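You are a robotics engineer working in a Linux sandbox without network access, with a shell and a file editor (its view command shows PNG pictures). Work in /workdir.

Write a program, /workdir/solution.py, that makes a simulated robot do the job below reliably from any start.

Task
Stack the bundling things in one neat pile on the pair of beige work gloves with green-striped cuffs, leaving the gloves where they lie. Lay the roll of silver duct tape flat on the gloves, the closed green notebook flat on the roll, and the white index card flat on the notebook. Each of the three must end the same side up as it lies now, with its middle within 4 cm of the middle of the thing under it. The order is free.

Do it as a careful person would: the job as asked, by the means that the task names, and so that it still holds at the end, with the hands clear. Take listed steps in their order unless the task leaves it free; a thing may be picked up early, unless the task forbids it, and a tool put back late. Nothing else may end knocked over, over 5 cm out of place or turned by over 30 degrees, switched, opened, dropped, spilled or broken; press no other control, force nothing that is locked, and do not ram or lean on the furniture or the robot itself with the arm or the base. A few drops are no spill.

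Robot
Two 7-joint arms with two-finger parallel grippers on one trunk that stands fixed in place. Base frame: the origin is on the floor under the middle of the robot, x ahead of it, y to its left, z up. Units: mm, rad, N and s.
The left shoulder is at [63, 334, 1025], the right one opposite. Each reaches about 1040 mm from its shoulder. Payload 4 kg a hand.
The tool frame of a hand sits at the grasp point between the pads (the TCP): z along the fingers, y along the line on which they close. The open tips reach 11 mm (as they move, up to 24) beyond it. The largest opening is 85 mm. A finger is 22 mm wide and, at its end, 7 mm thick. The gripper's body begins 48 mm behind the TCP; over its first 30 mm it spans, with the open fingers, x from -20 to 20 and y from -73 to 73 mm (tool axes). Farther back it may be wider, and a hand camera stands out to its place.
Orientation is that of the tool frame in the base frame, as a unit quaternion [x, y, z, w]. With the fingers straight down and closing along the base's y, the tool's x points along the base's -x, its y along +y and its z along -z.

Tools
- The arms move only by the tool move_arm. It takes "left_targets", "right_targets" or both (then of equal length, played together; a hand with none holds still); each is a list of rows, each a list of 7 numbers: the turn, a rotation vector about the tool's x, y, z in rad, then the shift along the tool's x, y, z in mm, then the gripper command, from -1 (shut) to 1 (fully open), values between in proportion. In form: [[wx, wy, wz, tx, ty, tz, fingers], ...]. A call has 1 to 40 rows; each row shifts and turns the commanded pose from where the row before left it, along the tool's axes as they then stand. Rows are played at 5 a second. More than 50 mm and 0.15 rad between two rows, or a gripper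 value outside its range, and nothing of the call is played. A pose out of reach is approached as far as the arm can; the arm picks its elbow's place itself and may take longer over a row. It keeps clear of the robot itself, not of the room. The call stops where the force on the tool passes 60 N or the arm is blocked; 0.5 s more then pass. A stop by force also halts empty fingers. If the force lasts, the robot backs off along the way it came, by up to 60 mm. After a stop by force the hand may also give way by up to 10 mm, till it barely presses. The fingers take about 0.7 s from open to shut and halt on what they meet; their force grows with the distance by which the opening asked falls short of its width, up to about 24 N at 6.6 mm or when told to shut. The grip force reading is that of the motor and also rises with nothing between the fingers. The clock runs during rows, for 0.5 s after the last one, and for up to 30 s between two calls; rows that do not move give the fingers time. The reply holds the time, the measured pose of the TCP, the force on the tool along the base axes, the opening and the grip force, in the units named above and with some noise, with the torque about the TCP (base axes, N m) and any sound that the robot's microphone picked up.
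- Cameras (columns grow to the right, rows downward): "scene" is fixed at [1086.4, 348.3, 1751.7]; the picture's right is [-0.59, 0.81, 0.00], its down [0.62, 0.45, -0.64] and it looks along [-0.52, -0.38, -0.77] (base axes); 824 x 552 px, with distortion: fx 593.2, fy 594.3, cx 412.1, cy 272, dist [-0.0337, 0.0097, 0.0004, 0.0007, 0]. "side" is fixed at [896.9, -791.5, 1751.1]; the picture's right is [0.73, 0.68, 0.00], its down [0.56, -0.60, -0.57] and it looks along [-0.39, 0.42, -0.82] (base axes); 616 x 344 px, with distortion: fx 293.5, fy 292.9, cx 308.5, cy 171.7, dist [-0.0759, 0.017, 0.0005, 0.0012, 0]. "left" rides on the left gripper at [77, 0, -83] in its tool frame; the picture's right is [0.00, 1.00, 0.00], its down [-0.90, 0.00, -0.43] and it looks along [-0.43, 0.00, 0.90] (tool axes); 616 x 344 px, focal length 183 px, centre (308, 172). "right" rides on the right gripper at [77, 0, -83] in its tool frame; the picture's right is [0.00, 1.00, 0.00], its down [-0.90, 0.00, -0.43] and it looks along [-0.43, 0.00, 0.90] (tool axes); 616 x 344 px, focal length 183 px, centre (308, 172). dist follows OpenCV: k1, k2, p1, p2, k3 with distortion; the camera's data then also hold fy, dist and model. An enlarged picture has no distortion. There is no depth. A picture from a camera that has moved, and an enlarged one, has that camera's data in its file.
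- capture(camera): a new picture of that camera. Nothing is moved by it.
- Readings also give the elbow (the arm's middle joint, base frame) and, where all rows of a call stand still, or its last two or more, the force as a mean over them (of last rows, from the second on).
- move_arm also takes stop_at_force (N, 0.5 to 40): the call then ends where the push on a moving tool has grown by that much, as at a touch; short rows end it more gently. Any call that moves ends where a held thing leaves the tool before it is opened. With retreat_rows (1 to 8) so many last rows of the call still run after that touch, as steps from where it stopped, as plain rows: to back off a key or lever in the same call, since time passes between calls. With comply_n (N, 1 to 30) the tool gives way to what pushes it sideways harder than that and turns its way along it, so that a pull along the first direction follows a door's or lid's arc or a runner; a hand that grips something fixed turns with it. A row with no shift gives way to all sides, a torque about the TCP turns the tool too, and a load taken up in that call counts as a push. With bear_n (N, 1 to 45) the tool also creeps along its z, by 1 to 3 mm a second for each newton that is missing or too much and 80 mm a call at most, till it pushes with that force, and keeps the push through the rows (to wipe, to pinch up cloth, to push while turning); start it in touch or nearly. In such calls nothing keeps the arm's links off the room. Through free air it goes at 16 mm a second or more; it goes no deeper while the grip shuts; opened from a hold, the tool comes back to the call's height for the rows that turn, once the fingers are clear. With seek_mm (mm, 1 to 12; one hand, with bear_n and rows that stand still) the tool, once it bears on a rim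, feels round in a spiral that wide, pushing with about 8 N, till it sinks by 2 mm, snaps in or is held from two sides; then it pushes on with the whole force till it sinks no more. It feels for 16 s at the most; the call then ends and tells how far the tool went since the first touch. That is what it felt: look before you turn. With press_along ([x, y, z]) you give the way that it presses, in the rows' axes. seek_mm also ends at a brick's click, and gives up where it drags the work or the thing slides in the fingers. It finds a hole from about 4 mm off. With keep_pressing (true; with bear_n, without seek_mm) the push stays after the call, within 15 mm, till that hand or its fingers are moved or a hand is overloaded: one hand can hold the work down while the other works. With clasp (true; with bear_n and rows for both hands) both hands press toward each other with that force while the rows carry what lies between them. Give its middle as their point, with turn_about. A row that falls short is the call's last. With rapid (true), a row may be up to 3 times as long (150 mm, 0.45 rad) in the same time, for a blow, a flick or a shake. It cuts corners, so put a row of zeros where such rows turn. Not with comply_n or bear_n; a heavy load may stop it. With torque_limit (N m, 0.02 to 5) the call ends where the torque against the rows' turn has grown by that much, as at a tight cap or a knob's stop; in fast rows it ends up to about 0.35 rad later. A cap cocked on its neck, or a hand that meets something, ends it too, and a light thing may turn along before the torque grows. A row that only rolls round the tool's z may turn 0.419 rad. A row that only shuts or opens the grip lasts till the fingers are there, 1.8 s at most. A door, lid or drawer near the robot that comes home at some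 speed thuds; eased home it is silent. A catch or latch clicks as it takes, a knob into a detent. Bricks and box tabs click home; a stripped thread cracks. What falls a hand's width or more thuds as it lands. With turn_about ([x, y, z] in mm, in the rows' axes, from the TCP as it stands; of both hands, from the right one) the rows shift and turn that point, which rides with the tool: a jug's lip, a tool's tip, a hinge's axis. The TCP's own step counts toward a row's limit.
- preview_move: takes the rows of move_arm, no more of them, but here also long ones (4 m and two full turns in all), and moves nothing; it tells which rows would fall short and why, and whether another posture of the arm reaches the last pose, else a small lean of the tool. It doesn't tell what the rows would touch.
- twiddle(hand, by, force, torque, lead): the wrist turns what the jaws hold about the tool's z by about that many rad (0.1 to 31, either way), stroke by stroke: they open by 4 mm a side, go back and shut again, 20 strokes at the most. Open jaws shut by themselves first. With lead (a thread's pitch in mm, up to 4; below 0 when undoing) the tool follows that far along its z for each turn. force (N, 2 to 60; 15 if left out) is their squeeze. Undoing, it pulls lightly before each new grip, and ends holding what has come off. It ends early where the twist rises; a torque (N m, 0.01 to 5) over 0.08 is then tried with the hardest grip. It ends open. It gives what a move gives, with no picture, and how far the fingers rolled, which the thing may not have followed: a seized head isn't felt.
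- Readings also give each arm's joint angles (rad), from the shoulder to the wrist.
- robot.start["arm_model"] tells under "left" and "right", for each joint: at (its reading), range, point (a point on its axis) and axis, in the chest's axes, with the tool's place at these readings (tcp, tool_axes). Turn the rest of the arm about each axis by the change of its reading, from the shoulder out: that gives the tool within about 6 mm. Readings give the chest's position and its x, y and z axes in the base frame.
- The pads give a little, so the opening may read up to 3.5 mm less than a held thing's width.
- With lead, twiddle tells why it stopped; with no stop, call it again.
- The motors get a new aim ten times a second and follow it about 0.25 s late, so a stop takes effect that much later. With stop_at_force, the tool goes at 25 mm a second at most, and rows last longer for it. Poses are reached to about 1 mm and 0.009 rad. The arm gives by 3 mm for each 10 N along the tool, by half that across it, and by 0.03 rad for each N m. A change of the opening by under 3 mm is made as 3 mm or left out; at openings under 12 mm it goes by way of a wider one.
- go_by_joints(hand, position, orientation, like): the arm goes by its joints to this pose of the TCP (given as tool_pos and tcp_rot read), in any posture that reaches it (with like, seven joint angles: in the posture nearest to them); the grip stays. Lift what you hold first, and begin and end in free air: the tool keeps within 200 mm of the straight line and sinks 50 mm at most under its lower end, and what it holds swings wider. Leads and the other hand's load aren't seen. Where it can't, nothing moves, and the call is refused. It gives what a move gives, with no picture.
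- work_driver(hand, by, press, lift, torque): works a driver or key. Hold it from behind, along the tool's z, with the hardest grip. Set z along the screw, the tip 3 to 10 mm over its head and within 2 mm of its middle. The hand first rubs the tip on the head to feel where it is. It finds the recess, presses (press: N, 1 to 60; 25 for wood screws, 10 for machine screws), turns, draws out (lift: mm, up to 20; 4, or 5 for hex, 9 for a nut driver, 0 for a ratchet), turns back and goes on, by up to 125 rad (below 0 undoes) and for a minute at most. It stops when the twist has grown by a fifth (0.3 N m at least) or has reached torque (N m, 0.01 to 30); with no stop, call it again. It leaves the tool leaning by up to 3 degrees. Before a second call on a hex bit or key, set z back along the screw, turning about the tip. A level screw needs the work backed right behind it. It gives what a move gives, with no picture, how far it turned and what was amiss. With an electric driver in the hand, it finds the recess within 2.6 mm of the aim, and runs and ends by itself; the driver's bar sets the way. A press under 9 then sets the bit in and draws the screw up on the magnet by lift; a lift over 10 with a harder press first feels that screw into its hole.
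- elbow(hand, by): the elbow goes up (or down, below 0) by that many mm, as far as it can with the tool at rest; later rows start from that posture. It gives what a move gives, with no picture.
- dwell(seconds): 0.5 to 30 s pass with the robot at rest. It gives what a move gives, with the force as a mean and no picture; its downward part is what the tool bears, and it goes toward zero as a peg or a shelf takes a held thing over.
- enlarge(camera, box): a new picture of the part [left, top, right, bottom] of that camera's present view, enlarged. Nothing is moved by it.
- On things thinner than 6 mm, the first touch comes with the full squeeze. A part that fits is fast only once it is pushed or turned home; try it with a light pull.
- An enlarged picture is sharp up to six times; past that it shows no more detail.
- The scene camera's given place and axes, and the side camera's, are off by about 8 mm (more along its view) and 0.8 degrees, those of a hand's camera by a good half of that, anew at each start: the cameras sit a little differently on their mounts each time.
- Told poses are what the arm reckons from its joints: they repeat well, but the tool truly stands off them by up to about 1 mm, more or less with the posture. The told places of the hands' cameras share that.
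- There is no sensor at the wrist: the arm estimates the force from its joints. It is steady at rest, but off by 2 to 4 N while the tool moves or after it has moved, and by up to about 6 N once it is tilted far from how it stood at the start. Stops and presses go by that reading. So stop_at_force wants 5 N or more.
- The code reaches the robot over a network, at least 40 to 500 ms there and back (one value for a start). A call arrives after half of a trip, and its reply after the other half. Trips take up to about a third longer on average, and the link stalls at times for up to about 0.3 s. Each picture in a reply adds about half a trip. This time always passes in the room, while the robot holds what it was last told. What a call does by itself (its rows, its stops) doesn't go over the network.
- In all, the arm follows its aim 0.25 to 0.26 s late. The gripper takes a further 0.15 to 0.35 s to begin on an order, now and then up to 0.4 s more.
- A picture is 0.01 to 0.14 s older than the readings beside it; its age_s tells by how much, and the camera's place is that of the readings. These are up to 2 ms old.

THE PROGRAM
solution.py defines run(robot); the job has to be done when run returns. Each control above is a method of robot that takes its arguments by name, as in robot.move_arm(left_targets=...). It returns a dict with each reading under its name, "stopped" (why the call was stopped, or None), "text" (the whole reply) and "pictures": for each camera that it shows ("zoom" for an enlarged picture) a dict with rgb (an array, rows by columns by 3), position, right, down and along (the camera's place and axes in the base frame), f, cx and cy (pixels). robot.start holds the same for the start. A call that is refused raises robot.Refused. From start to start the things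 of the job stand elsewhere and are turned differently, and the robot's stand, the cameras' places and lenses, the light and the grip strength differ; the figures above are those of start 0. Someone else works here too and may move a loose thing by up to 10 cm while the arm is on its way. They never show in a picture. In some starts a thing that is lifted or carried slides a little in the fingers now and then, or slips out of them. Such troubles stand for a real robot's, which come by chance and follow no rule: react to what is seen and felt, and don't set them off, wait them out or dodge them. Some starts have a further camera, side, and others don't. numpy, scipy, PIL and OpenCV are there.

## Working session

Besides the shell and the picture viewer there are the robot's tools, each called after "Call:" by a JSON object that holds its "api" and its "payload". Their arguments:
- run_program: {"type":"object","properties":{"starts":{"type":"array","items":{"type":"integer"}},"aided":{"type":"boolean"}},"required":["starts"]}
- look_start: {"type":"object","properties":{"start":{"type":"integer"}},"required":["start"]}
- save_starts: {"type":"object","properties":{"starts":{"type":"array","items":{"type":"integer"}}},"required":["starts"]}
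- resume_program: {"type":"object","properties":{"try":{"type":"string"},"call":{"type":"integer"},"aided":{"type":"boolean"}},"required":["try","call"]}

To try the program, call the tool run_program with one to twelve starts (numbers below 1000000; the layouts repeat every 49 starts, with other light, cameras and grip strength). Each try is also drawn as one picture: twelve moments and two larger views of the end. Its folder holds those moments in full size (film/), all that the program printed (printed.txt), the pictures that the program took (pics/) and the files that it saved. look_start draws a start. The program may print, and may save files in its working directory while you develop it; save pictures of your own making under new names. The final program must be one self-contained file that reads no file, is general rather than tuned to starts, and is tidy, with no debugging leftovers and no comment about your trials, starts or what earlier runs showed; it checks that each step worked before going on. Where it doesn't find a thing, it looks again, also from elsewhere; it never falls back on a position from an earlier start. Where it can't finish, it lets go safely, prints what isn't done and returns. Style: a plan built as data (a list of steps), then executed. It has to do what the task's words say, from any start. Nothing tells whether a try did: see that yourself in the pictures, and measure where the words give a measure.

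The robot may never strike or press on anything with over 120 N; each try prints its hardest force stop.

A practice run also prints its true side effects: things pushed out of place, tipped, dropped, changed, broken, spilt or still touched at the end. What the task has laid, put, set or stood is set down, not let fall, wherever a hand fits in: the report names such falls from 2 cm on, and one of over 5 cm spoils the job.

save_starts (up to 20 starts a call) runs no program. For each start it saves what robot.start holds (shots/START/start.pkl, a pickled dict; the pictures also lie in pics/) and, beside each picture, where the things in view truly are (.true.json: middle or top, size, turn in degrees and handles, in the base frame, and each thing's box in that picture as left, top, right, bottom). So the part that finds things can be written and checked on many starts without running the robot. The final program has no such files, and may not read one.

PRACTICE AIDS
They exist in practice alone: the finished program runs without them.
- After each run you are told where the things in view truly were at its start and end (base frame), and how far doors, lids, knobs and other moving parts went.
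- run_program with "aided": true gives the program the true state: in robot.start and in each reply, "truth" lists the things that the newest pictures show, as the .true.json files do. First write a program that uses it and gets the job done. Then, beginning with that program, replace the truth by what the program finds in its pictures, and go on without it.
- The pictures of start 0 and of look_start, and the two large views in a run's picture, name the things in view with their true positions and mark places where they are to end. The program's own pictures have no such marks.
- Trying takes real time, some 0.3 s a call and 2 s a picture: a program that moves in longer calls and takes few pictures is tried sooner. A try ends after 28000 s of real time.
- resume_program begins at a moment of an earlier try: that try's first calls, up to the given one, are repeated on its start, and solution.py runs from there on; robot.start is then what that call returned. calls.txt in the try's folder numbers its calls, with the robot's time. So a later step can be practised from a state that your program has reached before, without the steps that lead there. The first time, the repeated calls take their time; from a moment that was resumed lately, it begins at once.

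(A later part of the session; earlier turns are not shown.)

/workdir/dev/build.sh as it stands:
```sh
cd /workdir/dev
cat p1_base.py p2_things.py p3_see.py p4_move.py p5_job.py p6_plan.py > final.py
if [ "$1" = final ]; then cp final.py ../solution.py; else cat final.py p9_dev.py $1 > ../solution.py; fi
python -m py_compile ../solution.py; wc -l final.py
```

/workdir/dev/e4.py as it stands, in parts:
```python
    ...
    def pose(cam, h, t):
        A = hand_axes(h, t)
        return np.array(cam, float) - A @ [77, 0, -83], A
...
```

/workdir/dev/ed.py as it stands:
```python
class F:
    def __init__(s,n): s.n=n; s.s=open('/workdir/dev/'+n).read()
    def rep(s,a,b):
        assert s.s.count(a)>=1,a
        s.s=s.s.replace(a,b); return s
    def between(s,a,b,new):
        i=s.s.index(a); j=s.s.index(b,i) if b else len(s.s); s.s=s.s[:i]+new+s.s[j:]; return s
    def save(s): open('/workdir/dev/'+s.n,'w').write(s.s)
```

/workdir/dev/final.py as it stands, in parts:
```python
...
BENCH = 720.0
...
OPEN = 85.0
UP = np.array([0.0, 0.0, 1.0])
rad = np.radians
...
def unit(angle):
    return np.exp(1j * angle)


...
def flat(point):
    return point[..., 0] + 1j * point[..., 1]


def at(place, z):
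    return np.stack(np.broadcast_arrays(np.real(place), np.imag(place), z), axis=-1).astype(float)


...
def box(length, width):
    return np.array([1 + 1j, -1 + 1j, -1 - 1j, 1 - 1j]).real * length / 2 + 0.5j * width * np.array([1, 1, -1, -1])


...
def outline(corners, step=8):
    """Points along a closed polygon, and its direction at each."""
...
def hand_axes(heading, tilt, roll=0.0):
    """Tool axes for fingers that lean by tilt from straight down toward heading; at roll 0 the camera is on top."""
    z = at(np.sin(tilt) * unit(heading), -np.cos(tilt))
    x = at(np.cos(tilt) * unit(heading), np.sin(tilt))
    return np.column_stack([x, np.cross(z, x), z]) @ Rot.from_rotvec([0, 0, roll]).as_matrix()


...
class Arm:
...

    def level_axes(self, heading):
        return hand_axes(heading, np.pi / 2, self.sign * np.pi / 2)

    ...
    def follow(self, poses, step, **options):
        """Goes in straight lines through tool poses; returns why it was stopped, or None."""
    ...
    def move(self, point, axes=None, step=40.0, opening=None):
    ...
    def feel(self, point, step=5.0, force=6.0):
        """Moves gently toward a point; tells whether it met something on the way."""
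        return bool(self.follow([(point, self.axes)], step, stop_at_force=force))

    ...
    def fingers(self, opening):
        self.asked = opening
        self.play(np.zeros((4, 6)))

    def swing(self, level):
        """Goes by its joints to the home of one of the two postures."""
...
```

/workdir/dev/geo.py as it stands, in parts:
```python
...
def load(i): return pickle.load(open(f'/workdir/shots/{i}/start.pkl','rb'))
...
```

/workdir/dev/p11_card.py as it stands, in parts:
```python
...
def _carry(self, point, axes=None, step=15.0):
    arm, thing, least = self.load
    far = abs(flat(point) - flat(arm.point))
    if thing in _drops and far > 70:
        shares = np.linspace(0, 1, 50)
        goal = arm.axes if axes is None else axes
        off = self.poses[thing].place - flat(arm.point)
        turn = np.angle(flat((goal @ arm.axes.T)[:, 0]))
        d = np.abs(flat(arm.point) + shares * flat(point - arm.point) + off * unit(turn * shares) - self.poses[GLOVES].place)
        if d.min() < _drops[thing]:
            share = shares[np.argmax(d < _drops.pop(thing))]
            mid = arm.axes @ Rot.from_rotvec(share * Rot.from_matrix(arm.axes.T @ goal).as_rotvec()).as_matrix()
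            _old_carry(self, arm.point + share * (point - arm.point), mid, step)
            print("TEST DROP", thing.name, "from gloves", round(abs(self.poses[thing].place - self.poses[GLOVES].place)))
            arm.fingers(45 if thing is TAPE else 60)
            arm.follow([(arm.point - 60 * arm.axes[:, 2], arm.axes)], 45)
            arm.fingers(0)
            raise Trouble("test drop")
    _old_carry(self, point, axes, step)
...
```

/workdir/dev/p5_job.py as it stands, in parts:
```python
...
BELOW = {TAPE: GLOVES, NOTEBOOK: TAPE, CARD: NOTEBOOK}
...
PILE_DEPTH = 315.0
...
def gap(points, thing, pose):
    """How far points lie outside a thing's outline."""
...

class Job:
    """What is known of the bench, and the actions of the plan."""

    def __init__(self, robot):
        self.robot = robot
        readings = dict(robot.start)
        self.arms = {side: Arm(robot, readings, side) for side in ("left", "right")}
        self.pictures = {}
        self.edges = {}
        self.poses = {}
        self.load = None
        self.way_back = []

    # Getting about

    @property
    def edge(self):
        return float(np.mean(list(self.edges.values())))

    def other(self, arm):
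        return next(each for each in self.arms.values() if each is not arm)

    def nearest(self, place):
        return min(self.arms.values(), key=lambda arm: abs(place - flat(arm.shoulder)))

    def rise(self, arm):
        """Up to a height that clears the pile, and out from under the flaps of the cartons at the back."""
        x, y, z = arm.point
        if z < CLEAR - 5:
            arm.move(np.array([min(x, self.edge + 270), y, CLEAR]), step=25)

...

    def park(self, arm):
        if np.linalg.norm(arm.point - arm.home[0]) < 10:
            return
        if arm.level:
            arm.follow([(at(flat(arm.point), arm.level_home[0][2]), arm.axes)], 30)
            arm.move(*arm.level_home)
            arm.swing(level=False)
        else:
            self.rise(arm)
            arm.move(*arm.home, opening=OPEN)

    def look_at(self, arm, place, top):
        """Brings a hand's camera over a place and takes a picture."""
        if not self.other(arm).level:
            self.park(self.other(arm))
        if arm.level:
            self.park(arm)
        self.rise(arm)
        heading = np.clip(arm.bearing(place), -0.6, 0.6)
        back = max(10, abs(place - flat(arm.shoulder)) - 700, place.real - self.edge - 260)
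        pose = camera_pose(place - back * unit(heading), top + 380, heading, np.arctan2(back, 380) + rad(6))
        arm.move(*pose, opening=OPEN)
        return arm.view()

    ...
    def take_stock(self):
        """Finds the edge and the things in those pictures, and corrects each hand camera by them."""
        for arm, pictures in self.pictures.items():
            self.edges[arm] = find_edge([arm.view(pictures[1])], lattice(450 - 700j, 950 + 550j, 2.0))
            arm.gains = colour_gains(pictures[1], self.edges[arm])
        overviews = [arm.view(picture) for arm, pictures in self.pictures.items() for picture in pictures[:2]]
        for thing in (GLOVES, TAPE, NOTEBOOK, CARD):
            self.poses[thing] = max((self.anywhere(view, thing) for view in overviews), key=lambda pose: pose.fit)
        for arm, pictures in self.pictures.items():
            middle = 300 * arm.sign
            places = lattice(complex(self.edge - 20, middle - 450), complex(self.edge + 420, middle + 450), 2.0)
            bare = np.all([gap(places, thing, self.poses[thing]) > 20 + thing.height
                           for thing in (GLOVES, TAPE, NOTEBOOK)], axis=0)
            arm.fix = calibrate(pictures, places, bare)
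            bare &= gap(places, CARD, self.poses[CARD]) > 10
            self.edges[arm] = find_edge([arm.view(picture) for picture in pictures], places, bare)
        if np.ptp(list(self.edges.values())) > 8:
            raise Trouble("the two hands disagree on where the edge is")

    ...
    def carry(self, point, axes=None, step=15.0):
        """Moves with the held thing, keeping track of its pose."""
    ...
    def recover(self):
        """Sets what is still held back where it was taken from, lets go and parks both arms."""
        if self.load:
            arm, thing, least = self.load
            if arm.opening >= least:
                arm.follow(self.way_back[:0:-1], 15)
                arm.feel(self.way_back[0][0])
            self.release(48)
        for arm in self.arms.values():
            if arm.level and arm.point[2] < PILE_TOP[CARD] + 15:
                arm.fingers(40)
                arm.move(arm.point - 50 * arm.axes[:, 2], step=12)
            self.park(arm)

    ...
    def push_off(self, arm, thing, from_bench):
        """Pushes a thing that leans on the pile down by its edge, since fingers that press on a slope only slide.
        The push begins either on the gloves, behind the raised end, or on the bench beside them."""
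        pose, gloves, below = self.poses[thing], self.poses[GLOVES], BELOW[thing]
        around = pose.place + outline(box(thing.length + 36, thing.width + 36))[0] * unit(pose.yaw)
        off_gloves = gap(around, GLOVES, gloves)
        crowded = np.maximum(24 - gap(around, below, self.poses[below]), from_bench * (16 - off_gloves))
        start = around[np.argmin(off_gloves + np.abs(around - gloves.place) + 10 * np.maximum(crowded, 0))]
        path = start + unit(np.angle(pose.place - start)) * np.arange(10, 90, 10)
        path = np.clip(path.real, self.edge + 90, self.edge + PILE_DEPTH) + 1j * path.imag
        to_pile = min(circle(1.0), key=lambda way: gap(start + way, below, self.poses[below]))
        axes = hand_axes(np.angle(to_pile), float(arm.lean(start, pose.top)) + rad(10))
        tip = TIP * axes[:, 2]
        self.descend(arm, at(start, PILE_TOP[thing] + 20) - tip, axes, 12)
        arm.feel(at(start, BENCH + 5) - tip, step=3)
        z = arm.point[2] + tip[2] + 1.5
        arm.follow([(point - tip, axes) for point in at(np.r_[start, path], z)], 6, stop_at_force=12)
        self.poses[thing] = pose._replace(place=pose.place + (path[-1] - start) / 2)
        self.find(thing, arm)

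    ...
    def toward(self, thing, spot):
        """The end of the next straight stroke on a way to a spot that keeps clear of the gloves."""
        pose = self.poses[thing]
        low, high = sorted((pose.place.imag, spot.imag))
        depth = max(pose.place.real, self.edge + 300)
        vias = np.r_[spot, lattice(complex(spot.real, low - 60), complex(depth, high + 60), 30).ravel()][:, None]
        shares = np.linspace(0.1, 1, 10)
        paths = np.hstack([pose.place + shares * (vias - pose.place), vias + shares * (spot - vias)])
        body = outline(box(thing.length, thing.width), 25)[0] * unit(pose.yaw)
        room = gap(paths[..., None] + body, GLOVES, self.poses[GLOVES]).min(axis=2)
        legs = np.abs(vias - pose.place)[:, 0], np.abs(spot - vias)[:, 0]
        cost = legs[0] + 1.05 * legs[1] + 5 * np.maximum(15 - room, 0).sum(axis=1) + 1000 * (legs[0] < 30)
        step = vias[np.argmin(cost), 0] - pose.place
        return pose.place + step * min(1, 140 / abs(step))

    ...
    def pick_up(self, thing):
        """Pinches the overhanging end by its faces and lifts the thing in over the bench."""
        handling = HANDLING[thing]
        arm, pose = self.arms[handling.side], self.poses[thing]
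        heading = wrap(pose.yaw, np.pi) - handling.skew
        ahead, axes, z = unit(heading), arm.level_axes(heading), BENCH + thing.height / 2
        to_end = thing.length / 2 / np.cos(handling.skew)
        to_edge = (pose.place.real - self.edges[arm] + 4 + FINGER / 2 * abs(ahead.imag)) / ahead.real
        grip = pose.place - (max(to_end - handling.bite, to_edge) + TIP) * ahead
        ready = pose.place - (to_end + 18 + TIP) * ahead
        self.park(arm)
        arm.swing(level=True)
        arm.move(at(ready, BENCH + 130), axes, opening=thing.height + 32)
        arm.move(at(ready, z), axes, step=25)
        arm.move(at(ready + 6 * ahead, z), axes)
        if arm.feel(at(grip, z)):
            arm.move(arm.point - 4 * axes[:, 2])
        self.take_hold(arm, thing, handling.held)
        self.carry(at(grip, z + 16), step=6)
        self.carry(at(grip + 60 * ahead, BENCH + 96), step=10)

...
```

```bash
cd /workdir/dev; python - <<'E'
from ed import F
f=F('p5_job.py')
f.between("    def park(self, arm):","    def look_at(",'''    def park(self, arm):
        """Brings an arm to its home, pointing down, and undoes the twist that its upper arm gathers on its ways."""
        if arm.level:
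            arm.follow([(at(flat(arm.point), arm.level_home[0][2]), arm.axes)], 30)
            arm.move(*arm.level_home)
        elif np.linalg.norm(arm.point - arm.home[0]) > 10:
            self.rise(arm)
            arm.move(*arm.home, opening=OPEN)
        if arm.level or abs(arm.joints[2]) > 0.45:
            arm.swing(level=False)

''')
f.rep('''        start = around[np.argmin(off_gloves + np.abs(around - gloves.place) + 10 * np.maximum(crowded, 0))]
        path = start + unit(np.angle(pose.place - start)) * np.arange(10, 90, 10)
        path = np.clip(path.real, self.edge + 90, self.edge + PILE_DEPTH) + 1j * path.imag
''','''        ways = unit(np.angle(pose.place - around))
        over_edge = self.edge + 60 - (pose.place + 60 * ways).real
        cost = off_gloves + np.abs(around - gloves.place) + 10 * (np.maximum(crowded, 0) + np.maximum(over_edge, 0))
        start = around[np.argmin(cost)]
        path = start + ways[np.argmin(cost)] * np.arange(10, 90, 10)
        path = np.minimum(path.real, self.edge + PILE_DEPTH) + 1j * path.imag
''')
f.rep("around = pose.place + outline(box(thing.length + 36, thing.width + 36))[0] * unit(pose.yaw)","around = border(thing, pose, 18)")
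f.rep('''        body = outline(box(thing.length, thing.width), 25)[0] * unit(pose.yaw)
''','''        body = border(thing, pose, step=25) - pose.place
''')
f.rep('''class Job:
''','''def border(thing, pose, margin=0, step=8):
    """Points round a flat thing, a margin outside it."""
    return pose.place + outline(box(thing.length + 2 * margin, thing.width + 2 * margin), step)[0] * unit(pose.yaw)


class Job:
''')
f.rep('''"""Pinches the overhanging end by its faces and lifts the thing in over the bench."""''','''"""Pinches the overhanging end by its faces and lifts the thing, in over the bench as far as the pile allows."""''')
f.rep('''        self.park(arm)
        arm.swing(level=True)
''','''        room = gap(border(thing, pose), BELOW[thing], self.poses[BELOW[thing]]).min()
        self.park(arm)
        arm.swing(level=True)
''')
f.rep("self.carry(at(grip + 60 * ahead, BENCH + 96), step=10)","self.carry(at(grip + np.clip(room - 15, 0, 60) * ahead, BENCH + 96), step=10)")
f.save()
f=F('p4_move.py')
f.rep('''    def level_axes(self, heading):''','''    @property
    def joints(self):
        return self.readings[f"{self.side}_joint angles"]

    def level_axes(self, heading):''')
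f.save()
E
sh build.sh p10_drop.py; awk 'length>120{print FILENAME": "FNR": "length}' final.py; sed -n '/def bring_over/,/def watch_pile/p' p5_job.py | head -5
```

```text
1065 final.py
    def bring_over(self, thing, yaw, height, step):
        """Carries the held thing to a height over its place in the pile, or as near to that place as leaves
        the lower finger beside what it is to lie on."""
        arm, pose, below = self.load[0], self.poses[thing], BELOW[thing]
        turn = wrap(yaw - pose.yaw, np.pi)
```

```bash
cd /workdir/dev; cat tab.py | head -30; python - <<'E'
import pickle
L=pickle.load(open('/workdir/dev/layouts.pkl','rb'))
print(type(L), len(L)); k=list(L)[0] if isinstance(L,dict) else 0; print(str(L[k])[:600])
E
```

```text
import json,pickle,glob,numpy as np
for i in range(40):
    T={}
    for f in glob.glob(f'shots/{i}/pics/*.true.json'):
        for t in json.load(open(f))['things']: T[t['name']]=t
    d=pickle.load(open(f'shots/{i}/start.pkl','rb'))
    s=f'{i:2d} '
    for n in ['work gloves','duct tape','notebook','bundle card']:
        t=T.get(n)
        s+= f"{n[:4]} {t['centre'][0]:4.0f} {t['centre'][1]:5.0f} {t['centre'][2]:3.0f} {t['yaw']:5.0f} | " if t else n+' none|'
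    print(s,'L',np.round(d['left_tool_pos']),'R',np.round(d['right_tool_pos']),d['chest position'][2],list(d['pictures'])[3:], set(tuple(T[n]['size']) for n in T if 'size' in T[n])-{(115.0, 115.0, 48.0),(270.0, 161.0, 26.0),(155.0, 210.0, 13.0),(127.0, 76.0, 2.0)})
names=set()
for f in glob.glob(f'shots/*/pics/*.true.json'):
    for t in json.load(open(f))['things']: names.add(t['name'])
print(names)
<class 'dict'> 40
(490, {'duct tape': {'name': 'duct tape', 'centre': [861.0, -438.0, 744.0], 'size': [115.0, 115.0, 48.0], 'yaw': -102.0, 'tilt': 0, 'foot_top_z': [720.0, 768.0], 'box': [121, 261, 151, 273]}, 'work gloves': {'name': 'work gloves', 'centre': [734.0, -116.0, 733.0], 'size': [270.0, 161.0, 26.0], 'yaw': 3.0, 'tilt': 0, 'foot_top_z': [720.0, 746.0], 'box': [202, 193, 287, 281]}, 'notebook': {'name': 'notebook', 'centre': [606.0, -400.0, 726.0], 'size': [155.0, 210.0, 13.0], 'yaw': 54.0, 'tilt': 0, 'foot_top_z': [720.0, 733.0], 'box': [63, 140, 166, 245]}, 'bundle card': {'name': 'bundle card', 'ce
```

```bash
cd /workdir/dev; python - <<'E'
import pickle
L=pickle.load(open('/workdir/dev/layouts.pkl','rb'))
rows=[]
for k,(e,T) in L.items():
    g=T['work gloves']; c=T.get('bundle card'); n=T.get('notebook')
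    rows.append((g['centre'][0]-e,k,e,g['centre'][1],g['yaw'],c and c['centre'][:2],n and n['centre'][:2]))
for r in sorted(rows)[:16]: print(r)
print(min(r[3] for r in rows),max(r[3] for r in rows))
E
```

```text
(63.0, 17, 540, -59.0, 93.0, [861.0, 432.0], [610.0, -322.0])
(71.0, 38, 540, -209.0, 81.0, [806.0, 514.0], [621.0, -566.0])
(80.0, 35, 490, -210.0, 69.0, [812.0, 144.0], [631.0, -573.0])
(81.0, 3, 490, -53.0, 91.0, [763.0, 278.0], [619.0, -570.0])
(105.0, 10, 440, -183.0, -8.0, [592.0, 449.0], [550.0, -628.0])
(105.0, 33, 490, -85.0, -141.0, [642.0, 288.0], [554.0, -491.0])
(119.0, 32, 540, -17.0, 81.0, [863.0, 289.0], [670.0, -419.0])
(120.0, 31, 490, -122.0, -163.0, [753.0, 497.0], [560.0, -605.0])
(121.0, 20, 490, -118.0, -113.0, [764.0, 208.0], [635.0, -435.0])
(122.0, 5, 490, 140.0, -170.0, [689.0, 394.0], [558.0, -271.0])
(126.0, 34, 490, -267.0, 177.0, [548.0, 443.0], [575.0, -699.0])
(130.0, 21, 440, 17.0, -45.0, [707.0, 436.0], [584.0, -623.0])
(134.0, 4, 490, 4.0, -51.0, [865.0, 287.0], [582.0, -597.0])
(135.0, 39, 490, 19.0, 109.0, [785.0, 504.0], [564.0, -414.0])
(148.0, 7, 440, -70.0, 53.0, [652.0, 140.0], [581.0, -663.0])
(153.0, 2, 490, 206.0, 134.0, [754.0, 552.0], [557.0, -324.0])
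-267.0 227.0
```

Call:
{"api": "run_program", "payload": {"starts": [5,2,54,21], "aided": true}}

```text
start 5: the program ran to its end; ended at 587 s after 302 calls; force stops 0; side effects: none; picture: runs/023_start5/film.png
truly, at the start (base frame, mm): duct tape middle [819.0, -436.0, 744.0], turned -89.0 degrees; work gloves middle [612.0, 140.0, 733.0], turned -170.0 degrees; notebook middle [558.0, -271.0, 726.0], turned -87.0 degrees; bundle card middle [689.0, 394.0, 721.0], turned -92.0 degrees
truly, at the end (base frame, mm): duct tape middle [612.0, 135.0, 770.0], turned -46.0 degrees; work gloves middle [612.0, 140.0, 733.0], turned -170.0 degrees; notebook middle [609.0, 136.0, 801.0], turned -40.0 degrees; bundle card middle [608.0, 139.0, 808.0], turned -40.0 degrees
truly, parts that move: red carton top front flap turns from 90 (shut) to 0 (open) degrees: -52.1 at the start, -52.1 to -52.1 on the way, -52.1 at the end; green-marked carton top front flap turns from 90 (shut) to 0 (open) degrees: -1 at the start, -1 to -1 on the way, -1 at the end; foil-lined carton top front flap turns from 90 (shut) to 0 (open) degrees: -35 at the start, -35 to -35 on the way, -35 at the end; red carton top right flap turns from 90 (shut) to 0 (open) degrees: 50.2 at the start, 50.2 to 50.2 on the way, 50.2 at the end; green-marked carton tape length turns from 0 (shut) to 165 (open) degrees: -90.2 at the start, -90.2 to -90.2 on the way, -90.2 at the end; red carton top left flap turns from 90 (shut) to 0 (open) degrees: 27 at the start, 27 to 27 on the way, 27 at the end; red carton tape length turns from 0 (shut) to 165 (open) degrees: -0.1 at the start, -0.1 to -0.1 on the way, -0.1 at the end; small carton top front flap turns from 90 (shut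) to 0 (open) degrees: 48 at the start, 48 to 48 on the way, 48 at the end
TEST DROP tape from gloves 77
Trouble in 'lay the tape on the gloves': test drop
TEST DROP notebook from gloves 117
Trouble in 'lay the notebook on the tape': test drop
TEST DROP card from gloves 125
Trouble in 'lay the card on the notebook': test drop
Done: the tape, the notebook and the card lie on the gloves.

start 2: the program ran to its end; ended at 812 s after 377 calls; force stops 0; side effects: none; picture: runs/023_start2/film.png
truly, at the start (base frame, mm): duct tape middle [598.0, -94.0, 744.0], turned -103.0 degrees; work gloves middle [643.0, 206.0, 733.0], turned 134.0 degrees; notebook middle [557.0, -324.0, 726.0], turned 86.0 degrees; bundle card middle [754.0, 552.0, 721.0], turned -143.0 degrees
truly, at the end (base frame, mm): duct tape middle [637.0, 208.0, 770.0], turned -79.0 degrees; work gloves middle [643.0, 206.0, 733.0], turned 134.0 degrees; notebook middle [641.0, 207.0, 801.0], turned 140.0 degrees; bundle card middle [636.0, 213.0, 808.0], turned 139.0 degrees
truly, parts that move: red carton top front flap turns from 90 (shut) to 0 (open) degrees: -52.1 at the start, -52.1 to -52.1 on the way, -52.1 at the end; green-marked carton top front flap turns from 90 (shut) to 0 (open) degrees: -1 at the start, -1 to -1 on the way, -1 at the end; foil-lined carton top front flap turns from 90 (shut) to 0 (open) degrees: -35 at the start, -35 to -35 on the way, -35 at the end; green-marked carton tape length turns from 0 (shut) to 165 (open) degrees: -90.2 at the start, -90.2 to -90.2 on the way, -90.2 at the end; red carton tape length turns from 0 (shut) to 165 (open) degrees: -0.1 at the start, -0.1 to -0.1 on the way, -0.1 at the end; red carton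 bottom front flap turns from 90 (shut) to 0 (open) degrees: 89.9 at the start, 89.9 to 89.9 on the way, 89.9 at the end; red carton top right flap turns from 90 (shut) to 0 (open) degrees: 50.2 at the start, 50.2 to 50.2 on the way, 50.2 at the end; red carton top left flap turns from 90 (shut) to 0 (open) degrees: 27 at the start, 27 to 27 on the way, 27 at the end
TEST DROP tape from gloves 87
Trouble in 'lay the tape on the gloves': test drop
TEST DROP notebook from gloves 108
Trouble in 'lay the notebook on the tape': test drop
TEST DROP card from gloves 144
Trouble in 'lay the card on the notebook': test drop
Done: the tape, the notebook and the card lie on the gloves.

start 54: the program ran to its end; ended at 616 s after 315 calls; force stops 0; side effects: none; picture: runs/023_start54/film.png
truly, at the start (base frame, mm): duct tape middle [819.0, -436.0, 744.0], turned -89.0 degrees; work gloves middle [612.0, 140.0, 733.0], turned -170.0 degrees; notebook middle [558.0, -271.0, 726.0], turned -87.0 degrees; bundle card middle [689.0, 394.0, 721.0], turned -92.0 degrees
truly, at the end (base frame, mm): duct tape middle [613.0, 133.0, 770.0], turned -37.0 degrees; work gloves middle [612.0, 140.0, 733.0], turned -170.0 degrees; notebook middle [612.0, 136.0, 801.0], turned -41.0 degrees; bundle card middle [608.0, 142.0, 808.0], turned -42.0 degrees
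truly, parts that move: red carton top front flap turns from 90 (shut) to 0 (open) degrees: -52.1 at the start, -52.1 to -52.1 on the way, -52.1 at the end; green-marked carton top front flap turns from 90 (shut) to 0 (open) degrees: -1 at the start, -1 to -1 on the way, -1 at the end; foil-lined carton top front flap turns from 90 (shut) to 0 (open) degrees: -35 at the start, -35 to -35 on the way, -35 at the end; red carton top right flap turns from 90 (shut) to 0 (open) degrees: 50.2 at the start, 50.2 to 50.2 on the way, 50.2 at the end; green-marked carton tape length turns from 0 (shut) to 165 (open) degrees: -90.2 at the start, -90.2 to -90.2 on the way, -90.2 at the end; red carton tape length turns from 0 (shut) to 165 (open) degrees: -0.1 at the start, -0.1 to -0.1 on the way, -0.1 at the end; red carton top left flap turns from 90 (shut) to 0 (open) degrees: 27 at the start, 27 to 27 on the way, 27 at the end; small carton top front flap turns from 90 (shut) to 0 (open) degrees: 48 at the start, 48 to 48 on the way, 48 at the end
TEST DROP tape from gloves 89
Trouble in 'lay the tape on the gloves': test drop
TEST DROP notebook from gloves 137
Trouble in 'lay the notebook on the tape': test drop
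TEST DROP card from gloves 129
Trouble in 'lay the card on the notebook': test drop
Done: the tape, the notebook and the card lie on the gloves.

start 21: the program ran to its end; ended at 615 s after 313 calls; force stops 0; side effects: none; picture: runs/023_start21/film.png
truly, at the start (base frame, mm): duct tape middle [839.0, -138.0, 744.0], turned 78.0 degrees; work gloves middle [570.0, 17.0, 733.0], turned -45.0 degrees; notebook middle [584.0, -623.0, 726.0], turned 121.0 degrees; bundle card middle [707.0, 436.0, 721.0], turned -17.0 degrees
truly, at the end (base frame, mm): duct tape middle [578.0, 16.0, 770.0], turned 91.0 degrees; work gloves middle [570.0, 17.0, 733.0], turned -45.0 degrees; notebook middle [581.0, 14.0, 801.0], turned 141.0 degrees; bundle card middle [575.0, 21.0, 808.0], turned -39.0 degrees
truly, parts that move: red carton top front flap turns from 90 (shut) to 0 (open) degrees: -52.1 at the start, -52.1 to -52.1 on the way, -52.1 at the end; green-marked carton top front flap turns from 90 (shut) to 0 (open) degrees: -1 at the start, -1 to -1 on the way, -1 at the end; foil-lined carton top front flap turns from 90 (shut) to 0 (open) degrees: -35 at the start, -35 to -35 on the way, -35 at the end; red carton top right flap turns from 90 (shut) to 0 (open) degrees: 50.2 at the start, 50.2 to 50.2 on the way, 50.2 at the end; green-marked carton tape length turns from 0 (shut) to 165 (open) degrees: -90.2 at the start, -90.2 to -90.2 on the way, -90.2 at the end; red carton bottom front flap turns from 90 (shut) to 0 (open) degrees: 89.9 at the start, 89.9 to 89.9 on the way, 89.9 at the end; green-marked carton top left flap turns from 90 (shut) to 0 (open) degrees: 3 at the start, 3 to 3 on the way, 3 at the end; red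 carton side panel turns from 0 (shut) to 88 (open) degrees: -0 at the start, -0 to -0 on the way, -0 at the end
Trouble in 'lay the tape on the gloves': the right hand did not get there: stopped in row 4 (right hand): the held thing left the tool; the commanded pose is now the measured one
TEST DROP notebook from gloves 159
Trouble in 'lay the notebook on the tape': test drop
TEST DROP card from gloves 108
Trouble in 'lay the card on the notebook': test drop
Done: the tape, the notebook and the card lie on the gloves.
```

```bash
cd /workdir/runs; for d in 022_start14 022_start27 023*; do echo $d; grep -E -B1 "swing<park" $d/log.txt | grep -A1 -E "p=\[ ?38" | grep -v "^--" | awk '{print}' | sed -e 's/ z=.*elb=/ elb=/' | cut -c1-130 | awk 'prev ~ /move<park/ && prev ~ /p=\[ ?38/ {print prev; print} {prev=$0}' | head -4; grep -E "SEE.*find<push_off" $d/log.txt | cut -c1-130 | head -8; done
```

```text
022_start14
SEE#308 card find<push_off<slide_to (620,104) -16d top=742 fit=0.97 e=(-2,2,-1) z=718-754 t=18 LEAN 
SEE#314 card find<push_off<slide_to (622,120) -12d top=722 fit=1.04 e=(-1,1,-0) z=720-722 t=0  
022_start27
SEE#317 card find<push_off<slide_to (719,228) -36d top=748 fit=0.90 e=(1,-0,0) z=718-753 t=14  
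SEE#323 card find<push_off<slide_to (654,211) -40d top=747 fit=0.92 e=(-1,0,0) z=718-756 t=16 LEAN 
SEE#329 card find<push_off<slide_to (637,228) -41d top=748 fit=0.88 e=(1,-2,0) z=718-747 t=12  
SEE#335 card find<push_off<slide_to (632,230) -41d top=722 fit=0.98 e=(1,0,0) z=720-722 t=0  
023_start2
SEE#296 card find<push_off<slide_to (560,388) -34d top=735 fit=0.99 e=(0,1,-0) z=718-749 t=11 LEAN 
SEE#302 card find<push_off<slide_to (563,393) -35d top=722 fit=1.01 e=(1,0,-1) z=720-722 t=0  
023_start21
#273 530s l move<park<look_at<find<watch_pile p=[ 386.1  499.7 1046. ] elb=1445 q=[-1.2 -0.  -0.5  1.9 -0.3  1.   0.8] 
#274 532s l swing<park<look_at<find<watch_pile p=[ 386.2  499.2 1045.6] elb=1445 q=[-0.7 -0.  -0.   2.  -0.3  1.   0.8] 
SEE#241 card find<push_off<slide_to (493,181) -22d top=736 fit=0.95 e=(0,0,-1) z=718-756 t=14 LEAN 
SEE#247 card find<push_off<slide_to (467,200) -5d top=722 fit=0.94 e=(0,-1,0) z=720-722 t=0  
023_start5
023_start54
#82 161s r move<park<recover<_recover p=[ 383.7 -497.2 1048.3] elb=1444 q=[-0.  -0.1  0.6  2.  -0.2  0.9  0.7] 
#83 164s r swing<park<recover<_recover p=[ 385.5 -500.  1046.3] elb=1445 q=[-0.6 -0.   0.1  2.  -0.2  0.9  0.8] 
```

```bash
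cd /workdir/runs; for d in 022* 023*; do echo $d $(grep "DROP notebook" $d/printed.txt); grep -E "SEE.* notebook find " $d/log.txt | cut -c1-130 | sed -n 2p; done; cd /workdir/dev; sed -e 's/^_drops = .*/_drops = {NOTEBOOK: float(_rng.uniform(120, 165))}/' p10_drop.py > p12_nb.py; sh build.sh p12_nb.py
```

```text
022_start14 TEST DROP notebook from gloves 109
SEE#204 notebook find (835,-251) -90d top=807 fit=0.00 e=(215,286,78) z=720-733 t=0  REJECT
022_start27 TEST DROP notebook from gloves 143
SEE#216 notebook find (838,-184) -90d top=807 fit=0.02 e=(243,232,54) z=720-733 t=0  REJECT
022_start35 TEST DROP notebook from gloves 92
SEE#168 notebook find (579,-490) -80d top=773 fit=0.12 e=(38,87,65) z=720-733 t=0 LEAN REJECT
022_start5 TEST DROP notebook from gloves 95
SEE#184 notebook find (747,-114) -90d top=807 fit=0.07 e=(205,301,57) z=720-733 t=0  REJECT
023_start2 TEST DROP notebook from gloves 108
SEE#174 notebook find (766,-22) -90d top=807 fit=0.05 e=(191,426,83) z=720-733 t=0  REJECT
023_start21 TEST DROP notebook from gloves 159
SEE#165 notebook find (713,-244) -90d top=807 fit=0.05 e=(194,378,54) z=720-733 t=0  REJECT
023_start5 TEST DROP notebook from gloves 117
SEE#161 notebook find (747,-122) -90d top=807 fit=0.07 e=(192,312,60) z=720-733 t=0  REJECT
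023_start54 TEST DROP notebook from gloves 137
SEE#159 notebook find (607,-71) 69d top=733 fit=0.79 e=(-0,2,0) z=720-760 t=7  
1065 final.py
```

```bash
cd /workdir/dev; sed -i -e 's/arm.fingers(45 if thing is TAPE else 60)/arm.fingers(85)/' -e 's/arm.follow(\[(arm.point - 60 \* arm.axes\[:, 2\], arm.axes)\], 45)/arm.follow([(arm.point - 130 * arm.axes[:, 2], arm.axes)], 130, rapid=True)/' -e 's/uniform(120, 165)/uniform(95, 150)/' p12_nb.py; grep -n "arm\.f" p12_nb.py; sh build.sh p12_nb.py
```

```text
19:            arm.fingers(85)
20:            arm.follow([(arm.point - 130 * arm.axes[:, 2], arm.axes)], 130, rapid=True)
21:            arm.fingers(0)
1065 final.py
```

Call:
{"api": "run_program", "payload": {"starts": [0,14,27,23], "aided": true}}

```text
start 0: the program ran to its end; ended at 485 s after 254 calls; force stops 0; side effects: none; picture: runs/024_start0/film.png
truly, at the start (base frame, mm): duct tape middle [861.0, -438.0, 744.0], turned -102.0 degrees; work gloves middle [734.0, -116.0, 733.0], turned 3.0 degrees; notebook middle [606.0, -400.0, 726.0], turned 54.0 degrees; bundle card middle [539.0, 359.0, 721.0], turned 169.0 degrees
truly, at the end (base frame, mm): duct tape middle [741.0, -111.0, 770.0], turned -68.0 degrees; work gloves middle [741.0, -111.0, 733.0], turned 3.0 degrees; notebook middle [744.0, -114.0, 801.0], turned 140.0 degrees; bundle card middle [735.0, -103.0, 808.0], turned 140.0 degrees
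truly, parts that move: red carton top front flap turns from 90 (shut) to 0 (open) degrees: -52.1 at the start, -52.1 to -52.1 on the way, -52.1 at the end; green-marked carton top front flap turns from 90 (shut) to 0 (open) degrees: -1 at the start, -1 to -1 on the way, -1 at the end; red carton top right flap turns from 90 (shut) to 0 (open) degrees: 50.2 at the start, 50.2 to 50.2 on the way, 50.2 at the end; red carton tape length turns from 0 (shut) to 165 (open) degrees: -0.1 at the start, -0.1 to -0.1 on the way, -0.1 at the end; red carton top left flap turns from 90 (shut) to 0 (open) degrees: 27 at the start, 27 to 27 on the way, 27 at the end; small carton top front flap turns from 90 (shut) to 0 (open) degrees: 48 at the start, 48 to 48 on the way, 48 at the end; plain carton top front flap turns from 90 (shut) to 0 (open) degrees: 2 at the start, 2 to 2 on the way, 2 at the end; small carton top left flap turns from 90 (shut) to 0 (open) degrees: -12 at the start, -12 to -12 on the way, -12 at the end
TEST DROP notebook from gloves 134
Trouble in 'lay the notebook on the tape': test drop
Trouble in 'look at the tape': the tape no longer lies in its place
Done: the tape, the notebook and the card lie on the gloves.

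start 14: the program ran to its end; ended at 558 s after 305 calls; force stops 0; side effects: gloves was pushed out of place; picture: runs/024_start14/film.png
truly, at the start (base frame, mm): duct tape middle [920.0, -154.0, 744.0], turned -55.0 degrees; work gloves middle [729.0, -71.0, 733.0], turned -90.0 degrees; notebook middle [786.0, -486.0, 726.0], turned -6.0 degrees; bundle card middle [775.0, 371.0, 721.0], turned -158.0 degrees
truly, at the end (base frame, mm): duct tape middle [792.0, 30.0, 770.0], turned -46.0 degrees; work gloves middle [795.0, 28.0, 733.0], turned -86.0 degrees; notebook middle [792.0, 32.0, 801.0], turned -40.0 degrees; bundle card middle [789.0, 36.0, 808.0], turned 141.0 degrees
truly, parts that move: red carton top front flap turns from 90 (shut) to 0 (open) degrees: -52.1 at the start, -52.1 to -52.1 on the way, -52.1 at the end; green-marked carton top front flap turns from 90 (shut) to 0 (open) degrees: -1 at the start, -1 to -1 on the way, -1 at the end; red carton tape length turns from 0 (shut) to 165 (open) degrees: -0.1 at the start, -0.1 to -0.1 on the way, -0.1 at the end; small carton top front flap turns from 90 (shut) to 0 (open) degrees: 48 at the start, 48 to 48 on the way, 48 at the end; plain carton top front flap turns from 90 (shut) to 0 (open) degrees: 2 at the start, 2 to 2 on the way, 2 at the end; foil-lined carton top front flap turns from 90 (shut) to 0 (open) degrees: -35 at the start, -35 to -35 on the way, -35 at the end; red carton top right flap turns from 90 (shut) to 0 (open) degrees: 50.2 at the start, 50.2 to 50.2 on the way, 50.2 at the end; red carton bottom front flap turns from 90 (shut) to 0 (open) degrees: 89.9 at the start, 89.9 to 89.9 on the way, 89.9 at the end
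TEST DROP notebook from gloves 120
Trouble in 'lay the notebook on the tape': test drop
Trouble in 'look at the tape': the tape no longer lies in its place
Done: the tape, the notebook and the card lie on the gloves.

start 27: the program ran to its end; ended at 715 s after 343 calls; force stops 0; side effects: gloves was pushed out of place; picture: runs/024_start27/film.png
truly, at the start (base frame, mm): duct tape middle [935.0, -69.0, 744.0], turned 172.0 degrees; work gloves middle [801.0, 98.0, 733.0], turned -6.0 degrees; notebook middle [645.0, -296.0, 726.0], turned -140.0 degrees; bundle card middle [829.0, 526.0, 721.0], turned -137.0 degrees
truly, at the end (base frame, mm): duct tape middle [825.0, 136.0, 770.0], turned 165.0 degrees; work gloves middle [824.0, 147.0, 733.0], turned -24.0 degrees; notebook middle [823.0, 138.0, 801.0], turned -40.0 degrees; bundle card middle [822.0, 143.0, 808.0], turned 140.0 degrees
truly, parts that move: red carton top front flap turns from 90 (shut) to 0 (open) degrees: -52.1 at the start, -52.1 to -52.1 on the way, -52.1 at the end; green-marked carton top front flap turns from 90 (shut) to 0 (open) degrees: -1 at the start, -1 to -1 on the way, -1 at the end; foil-lined carton top front flap turns from 90 (shut) to 0 (open) degrees: -35 at the start, -35 to -35 on the way, -35 at the end; red carton tape length turns from 0 (shut) to 165 (open) degrees: -0.1 at the start, -0.1 to -0.1 on the way, -0.1 at the end; small carton top front flap turns from 90 (shut) to 0 (open) degrees: 48 at the start, 48 to 48 on the way, 48 at the end; plain carton top front flap turns from 90 (shut) to 0 (open) degrees: 2 at the start, 2 to 2 on the way, 2 at the end; red carton top right flap turns from 90 (shut) to 0 (open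) degrees: 50.2 at the start, 50.2 to 50.2 on the way, 50.2 at the end; red carton bottom front flap turns from 90 (shut) to 0 (open) degrees: 89.9 at the start, 89.9 to 89.9 on the way, 89.9 at the end
TEST DROP notebook from gloves 135
Trouble in 'lay the notebook on the tape': test drop
Trouble in 'look at the tape': the tape no longer lies in its place
Done: the tape, the notebook and the card lie on the gloves.

start 23: the program ran to its end; ended at 566 s after 290 calls; force stops 0; side effects: gloves was pushed out of place; picture: runs/024_start23/film.png
truly, at the start (base frame, mm): duct tape middle [793.0, -450.0, 744.0], turned 174.0 degrees; work gloves middle [772.0, 12.0, 733.0], turned -48.0 degrees; notebook middle [567.0, -569.0, 726.0], turned -137.0 degrees; bundle card middle [632.0, 254.0, 721.0], turned 146.0 degrees; ball of twine middle [890.0, -580.0, 755.0], turned -90.0 degrees; marker pen middle [810.0, -740.0, 729.0], turned -102.0 degrees
truly, at the end (base frame, mm): duct tape middle [819.0, 57.0, 770.0], turned -152.0 degrees; work gloves middle [813.0, 63.0, 733.0], turned -50.0 degrees; notebook middle [806.0, 60.0, 801.0], turned -40.0 degrees; bundle card middle [802.0, 65.0, 808.0], turned 139.0 degrees
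truly, parts that move: red carton top front flap turns from 90 (shut) to 0 (open) degrees: -52.1 at the start, -52.1 to -52.1 on the way, -52.1 at the end; green-marked carton top front flap turns from 90 (shut) to 0 (open) degrees: -1 at the start, -1 to -1 on the way, -1 at the end; foil-lined carton top front flap turns from 90 (shut) to 0 (open) degrees: -35 at the start, -35 to -35 on the way, -35 at the end; red carton top right flap turns from 90 (shut) to 0 (open) degrees: 50.2 at the start, 50.2 to 50.2 on the way, 50.2 at the end; green-marked carton tape length turns from 0 (shut) to 165 (open) degrees: -90.2 at the start, -90.2 to -90.2 on the way, -90.2 at the end; red carton tape length turns from 0 (shut) to 165 (open) degrees: -0.1 at the start, -0.1 to -0.1 on the way, -0.1 at the end; red carton top left flap turns from 90 (shut) to 0 (open) degrees: 27 at the start, 27 to 27 on the way, 27 at the end; small carton top front flap turns from 90 (shut) to 0 (open) degrees: 48 at the start, 48 to 48 on the way, 48 at the end
TEST DROP notebook from gloves 124
Trouble in 'lay the notebook on the tape': test drop
Trouble in 'look at the tape': the tape no longer lies in its place
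Done: the tape, the notebook and the card lie on the gloves.
```

```bash
cd /workdir/runs; for d in 024_start14 024_start23; do echo $d; grep -E -A60 "RECOVER test drop" $d/log.txt | grep -E "^SEE|push_off<slide_to_edge p|rub" | sed -e 's/ elb=.*q=\[[^]]*\]//' | cut -c1-160 | head -22; done
```

```text
024_start14
SEE#200 notebook find (834,-246) -90d top=807 fit=0.04 e=(226,238,58) z=720-733 t=0  REJECT
SEE#202 notebook find (607,-484) 32d top=733 fit=0.96 e=(-0,-0,0) z=720-733 t=0  
SEE#204 notebook find<slide_to_edge (607,-484) 32d top=733 fit=0.96 e=(-0,-0,0) z=720-733 t=0  
SEE#207 notebook still_there<stroke<sli (606,-484) 32d top=733 fit=0.98 e=(-1,-0,0) z=720-733 t=0  
#208 357s r rub<stroke<slide_to_edge p=[ 586.7 -485.3  743.8] z=[   1.4   -0.  -100. ] F=[ 3.8  0.1 11.3] o=85.6 
SEE#211 notebook still_there<stroke<sli (585,-486) 32d top=733 fit=1.02 e=(-2,-0,0) z=720-733 t=0  
SEE#214 notebook still_there<stroke<sli (585,-486) 32d top=733 fit=1.00 e=(-2,-0,0) z=720-733 t=0  
#215 364s r rub<stroke<slide_to_edge p=[ 583.  -486.3  743.8] z=[   0.6    0.  -100. ] F=[1.8 0.2 6. ] o=85.6 
SEE#217 notebook still_there<stroke<sli (583,-486) 32d top=733 fit=1.00 e=(-2,-0,-1) z=720-733 t=0  
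SEE#221 tape find<watch_pile (791,31) -2d top=794 fit=0.97 e=(-1,1,-1) z=746-794 t=0  
SEE#224 tape find<lay_tape (791,32) 2d top=794 fit=0.98 e=(-1,2,-2) z=746-794 t=0  
SEE#227 gloves find<lay_tape (789,29) -84d top=738 fit=0.60 e=(-6,1,2) z=720-746 t=0  
SEE#229 notebook find (583,-486) 32d top=733 fit=0.95 e=(-2,-0,-1) z=720-733 t=0  
SEE#231 notebook find<slide_to_edge (584,-486) 32d top=733 fit=0.95 e=(-1,-0,-1) z=720-733 t=0  
SEE#234 notebook still_there<stroke<sli (583,-486) 32d top=733 fit=0.98 e=(-2,-0,-1) z=720-733 t=0  
#235 401s r rub<stroke<slide_to_edge p=[ 584.1 -486.2  743.8] z=[   0.8   -0.  -100. ] F=[2.5 0.1 5. ] o=85.6 
SEE#237 notebook still_there<stroke<sli (582,-486) 32d top=733 fit=1.01 e=(-2,-0,-1) z=720-733 t=0  
SEE#242 tape find<watch_pile (791,32) 2d top=794 fit=0.96 e=(-1,2,-2) z=746-794 t=0  
024_start23
SEE#153 notebook find (720,-231) 39d top=733 fit=0.88 e=(-2,0,0) z=720-733 t=0  
SEE#155 notebook find<slide_to_edge (721,-231) 39d top=733 fit=0.90 e=(-1,0,0) z=720-733 t=0  
SEE#158 notebook still_there<stroke<sli (721,-232) 39d top=733 fit=0.84 e=(-2,-1,0) z=720-733 t=0  
#159 323s r rub<stroke<slide_to_edge p=[ 622.9 -324.4  743.8] z=[   0.8    0.  -100. ] F=[ 3.8  1.7 10.8] o=85.7 
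SEE#161 notebook still_there<stroke<sli (624,-323) 39d top=733 fit=0.84 e=(-2,-1,-1) z=720-733 t=0  
SEE#164 notebook still_there<stroke<sli (623,-323) 38d top=733 fit=0.77 e=(-3,-1,-2) z=720-733 t=0  
#165 331s r rub<stroke<slide_to_edge p=[ 568.6 -379.1  743.9] z=[   1.2    0.2 -100. ] F=[ 1.7  1.5 10.6] o=85.7 
SEE#167 notebook still_there<stroke<sli (571,-378) 40d top=733 fit=0.93 e=(-3,-0,-1) z=720-733 t=0  
SEE#170 notebook still_there<stroke<sli (571,-377) 40d top=733 fit=0.91 e=(-3,1,-1) z=720-733 t=0  
#171 338s r rub<stroke<slide_to_edge p=[ 534.6 -378.1  744.1] z=[   1.8    0.  -100. ] F=[ 2.6  0.9 10.6] o=85.7 
SEE#173 notebook still_there<stroke<sli (534,-377) 40d top=733 fit=0.97 e=(-3,-0,0) z=720-733 t=0  
SEE#176 notebook still_there<stroke<sli (534,-377) 40d top=733 fit=0.93 e=(-3,-0,0) z=720-733 t=0  
#177 344s r rub<stroke<slide_to_edge p=[ 533.1 -377.4  744. ] z=[   0.8   -0.2 -100. ] F=[2.4 0.6 4.9] o=85.7 
SEE#179 notebook still_there<stroke<sli (533,-377) 40d top=733 fit=0.96 e=(-2,-1,-1) z=720-733 t=0  
SEE#183 tape find<watch_pile (821,58) -2d top=794 fit=0.95 e=(2,1,0) z=746-794 t=0  
SEE#186 tape find<lay_tape (821,58) 0d top=794 fit=0.97 e=(2,1,2) z=746-794 t=0  
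SEE#188 gloves find<lay_tape (820,56) -51d top=738 fit=0.72 e=(7,-7,-1) z=720-746 t=0  
SEE#191 notebook find (534,-377) 40d top=733 fit=0.91 e=(-1,-1,-1) z=720-733 t=0  
SEE#193 notebook find<slide_to_edge (534,-377) 40d top=733 fit=0.91 e=(-1,-1,-1) z=720-733 t=0  
SEE#196 notebook still_there<stroke<sli (533,-377) 40d top=733 fit=0.91 e=(-3,-1,-1) z=720-733 t=0  
#197 380s r rub<stroke<slide_to_edge p=[ 533.8 -378.1  743.6] z=[   0.6    0.2 -100. ] F=[ 0.5 -0.3  6.9] o=85.7 
SEE#199 notebook still_there<stroke<sli (534,-377) 40d top=733 fit=0.97 e=(-2,-0,-1) z=720-733 t=0  
```

```bash
cd /workdir/runs; for d in 024_start14 024_start23; do echo $d; grep -E -B6 -A7 "RECOVER test drop" $d/log.txt | sed -e 's/ elb=.*q=\[[^]]*\]//' | cut -c1-200; done
```

```text
024_start14
#183 295s r move<carry<_carry<pick_up p=[ 553.3 -507.1  817. ] z=[73.7 67.6 -0.3] F=[-1.4 -2.7 -0.3] o=12.8 
#184 296s r move<carry<_carry<bring_over<lay p=[ 553.6 -507.3  820.6] z=[73.7 67.6 -0.3] F=[-1.8 -2.  -0.8] o=12.8 
#185 300s r move<carry<_carry<bring_over<lay p=[ 625.4 -258.7  820.2] z=[67.4 73.9  0.5] F=[-2.  -2.5 -0.2] o=12.8 
#186 302s r fingers<_carry<bring_over<lay p=[ 625.7 -258.8  820.4] z=[67.4 73.9  0.3] F=[-1.3 -2.2  0.7] o=85.2 
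#187 303s r _carry<bring_over<lay p=[ 538.2 -355.7  819.7] z=[67.7 73.6 -0. ] F=[-0.8 -2.4  0.6] o=85.2 
#188 306s r fingers<_carry<bring_over<lay p=[ 537.8 -355.7  819.6] z=[67.6 73.7 -0.9] F=[-1.8 -1.6  1.5] o=18.8 
RECOVER test drop
#189 313s r recover<_recover p=[ 511.3 -546.6  739.2] z=[73.3 68.1  0.8] F=[-2.  -1.4 -0.4] o=13.6 
#190 315s r feel<recover<_recover p=[ 509.3 -547.3  728. ] z=[73.2 68.1  1.3] F=[-0.4 -1.2  1. ] o=13.2 
#191 317s r fingers<release<recover<_recover p=[ 509.4 -547.4  728.5] z=[73.  68.3  0.9] F=[-1.3 -1.9  2.3] o=48.8 
#192 318s r move<release<recover<_recover p=[ 464.9 -587.9  727.2] z=[73.2 68.2  0.9] F=[-1.  -2.2  2.9] o=48.8 
#193 322s l move<park<recover<_recover p=[ 386.2  499.4 1044.6] z=[ 34.1  -0.2 -94. ] F=[-1.4 -1.2  0.4] o=85.2 
#194 324s r fingers<recover<_recover p=[ 465.  -588.   727.3] z=[73.1 68.2  0.8] F=[-1.5 -1.7  2.2] o=40.8 
#195 326s r move<recover<_recover p=[ 428.1 -622.7  727. ] z=[73.1 68.2  0.8] F=[-2.1 -0.7  3.1] o=40.8 
024_start23
#136 257s r move<carry<_carry<pick_up p=[ 501.7 -630.6  816.4] z=[83.7 54.7 -0.2] F=[-0.2 -2.3 -5.6] o=13.0 
#137 257s r move<carry<_carry<bring_over<lay p=[ 501.5 -630.9  821.2] z=[83.7 54.7 -0.3] F=[ 2.8 -2.  -4. ] o=13.0 
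#138 265s r move<carry<_carry<bring_over<lay p=[ 671.8 -180.6  821. ] z=[69.  72.3 -0. ] F=[ 1.2 -2.4 -3.8] o=13.0 
#139 267s r fingers<_carry<bring_over<lay p=[ 671.7 -180.3  820.8] z=[68.9 72.4  0.4] F=[ 1.8 -2.1 -2.3] o=85.3 
#140 268s r _carry<bring_over<lay p=[ 582.  -274.5  821.3] z=[69.  72.3 -0.1] F=[ 1.7 -3.  -2.2] o=85.3 
#141 271s r fingers<_carry<bring_over<lay p=[ 582.2 -275.6  821.2] z=[69.1 72.2 -1.4] F=[ 1.5 -1.2 -1. ] o=16.9 
RECOVER test drop
#142 275s r recover<_recover p=[ 617.5 -323.2  821.6] z=[73.6 67.7  1.6] F=[ 0.9 -0.7  0.7] o=0.0 STOP stopped in row 20 (right hand): the held thing left the tool; the commanded pose is now th
#143 284s r feel<recover<_recover p=[ 543.9 -478.7  782.1] z=[73.6 67.7  1.2] F=[ 0.7 -2.5  2.5] o=0.0 STOP stopped in row 38 (right hand): the force on the tool changed by as much as was asked; the
#144 286s r fingers<release<recover<_recover p=[ 547.4 -474.6  787.7] z=[73.4 68.   0.2] F=[ 4.6  1.8 13.5] o=47.2 
#145 288s r move<release<recover<_recover p=[ 499.8 -519.1  779.1] z=[73.6 67.7  1.1] F=[ 2.9 -1.9 -0.5] o=47.9 
#146 292s l move<park<recover<_recover p=[ 386.4  499.4 1046.2] z=[ 34.4  -0.2 -93.9] F=[ 1.2 -0.6  2.4] o=85.3 
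#147 294s r fingers<recover<_recover p=[ 500.1 -518.9  779.3] z=[73.5 67.8  1.4] F=[ 2.  -2.  -1.3] o=40.0 
#148 295s r move<recover<_recover p=[ 462.7 -552.7  778.7] z=[73.5 67.8  1.4] F=[ 3.  -2.  -0.7] o=40.0 
```

```bash
cd /workdir/dev; python - <<'E'
from ed import F
F('p5_job.py').rep('''            if arm.opening >= least:
                arm.follow(self.way_back[:0:-1], 15)
                arm.feel(self.way_back[0][0])
''','''            if arm.opening >= least and not arm.follow(self.way_back[:0:-1], 15):
                arm.feel(self.way_back[0][0])
''').save()
F('p12_nb.py').between("            arm.follow([(arm.point - 130","            raise Trouble",'''            p, A = arm.point, arm.axes
            h = np.angle(flat(A[:, 2]))
            B = hand_axes(h, rad(40), arm.sign * np.pi / 2)
            back = p - 70 * A[:, 2] + 25 * UP
            arm.follow([(p + 10 * UP, B), (back, B), (back + 30 * UP, B), (back + 30 * UP, A)], 30)
            arm.fingers(0)
''').save()
E
sh build.sh p12_nb.py
```

```text
1064 final.py
```

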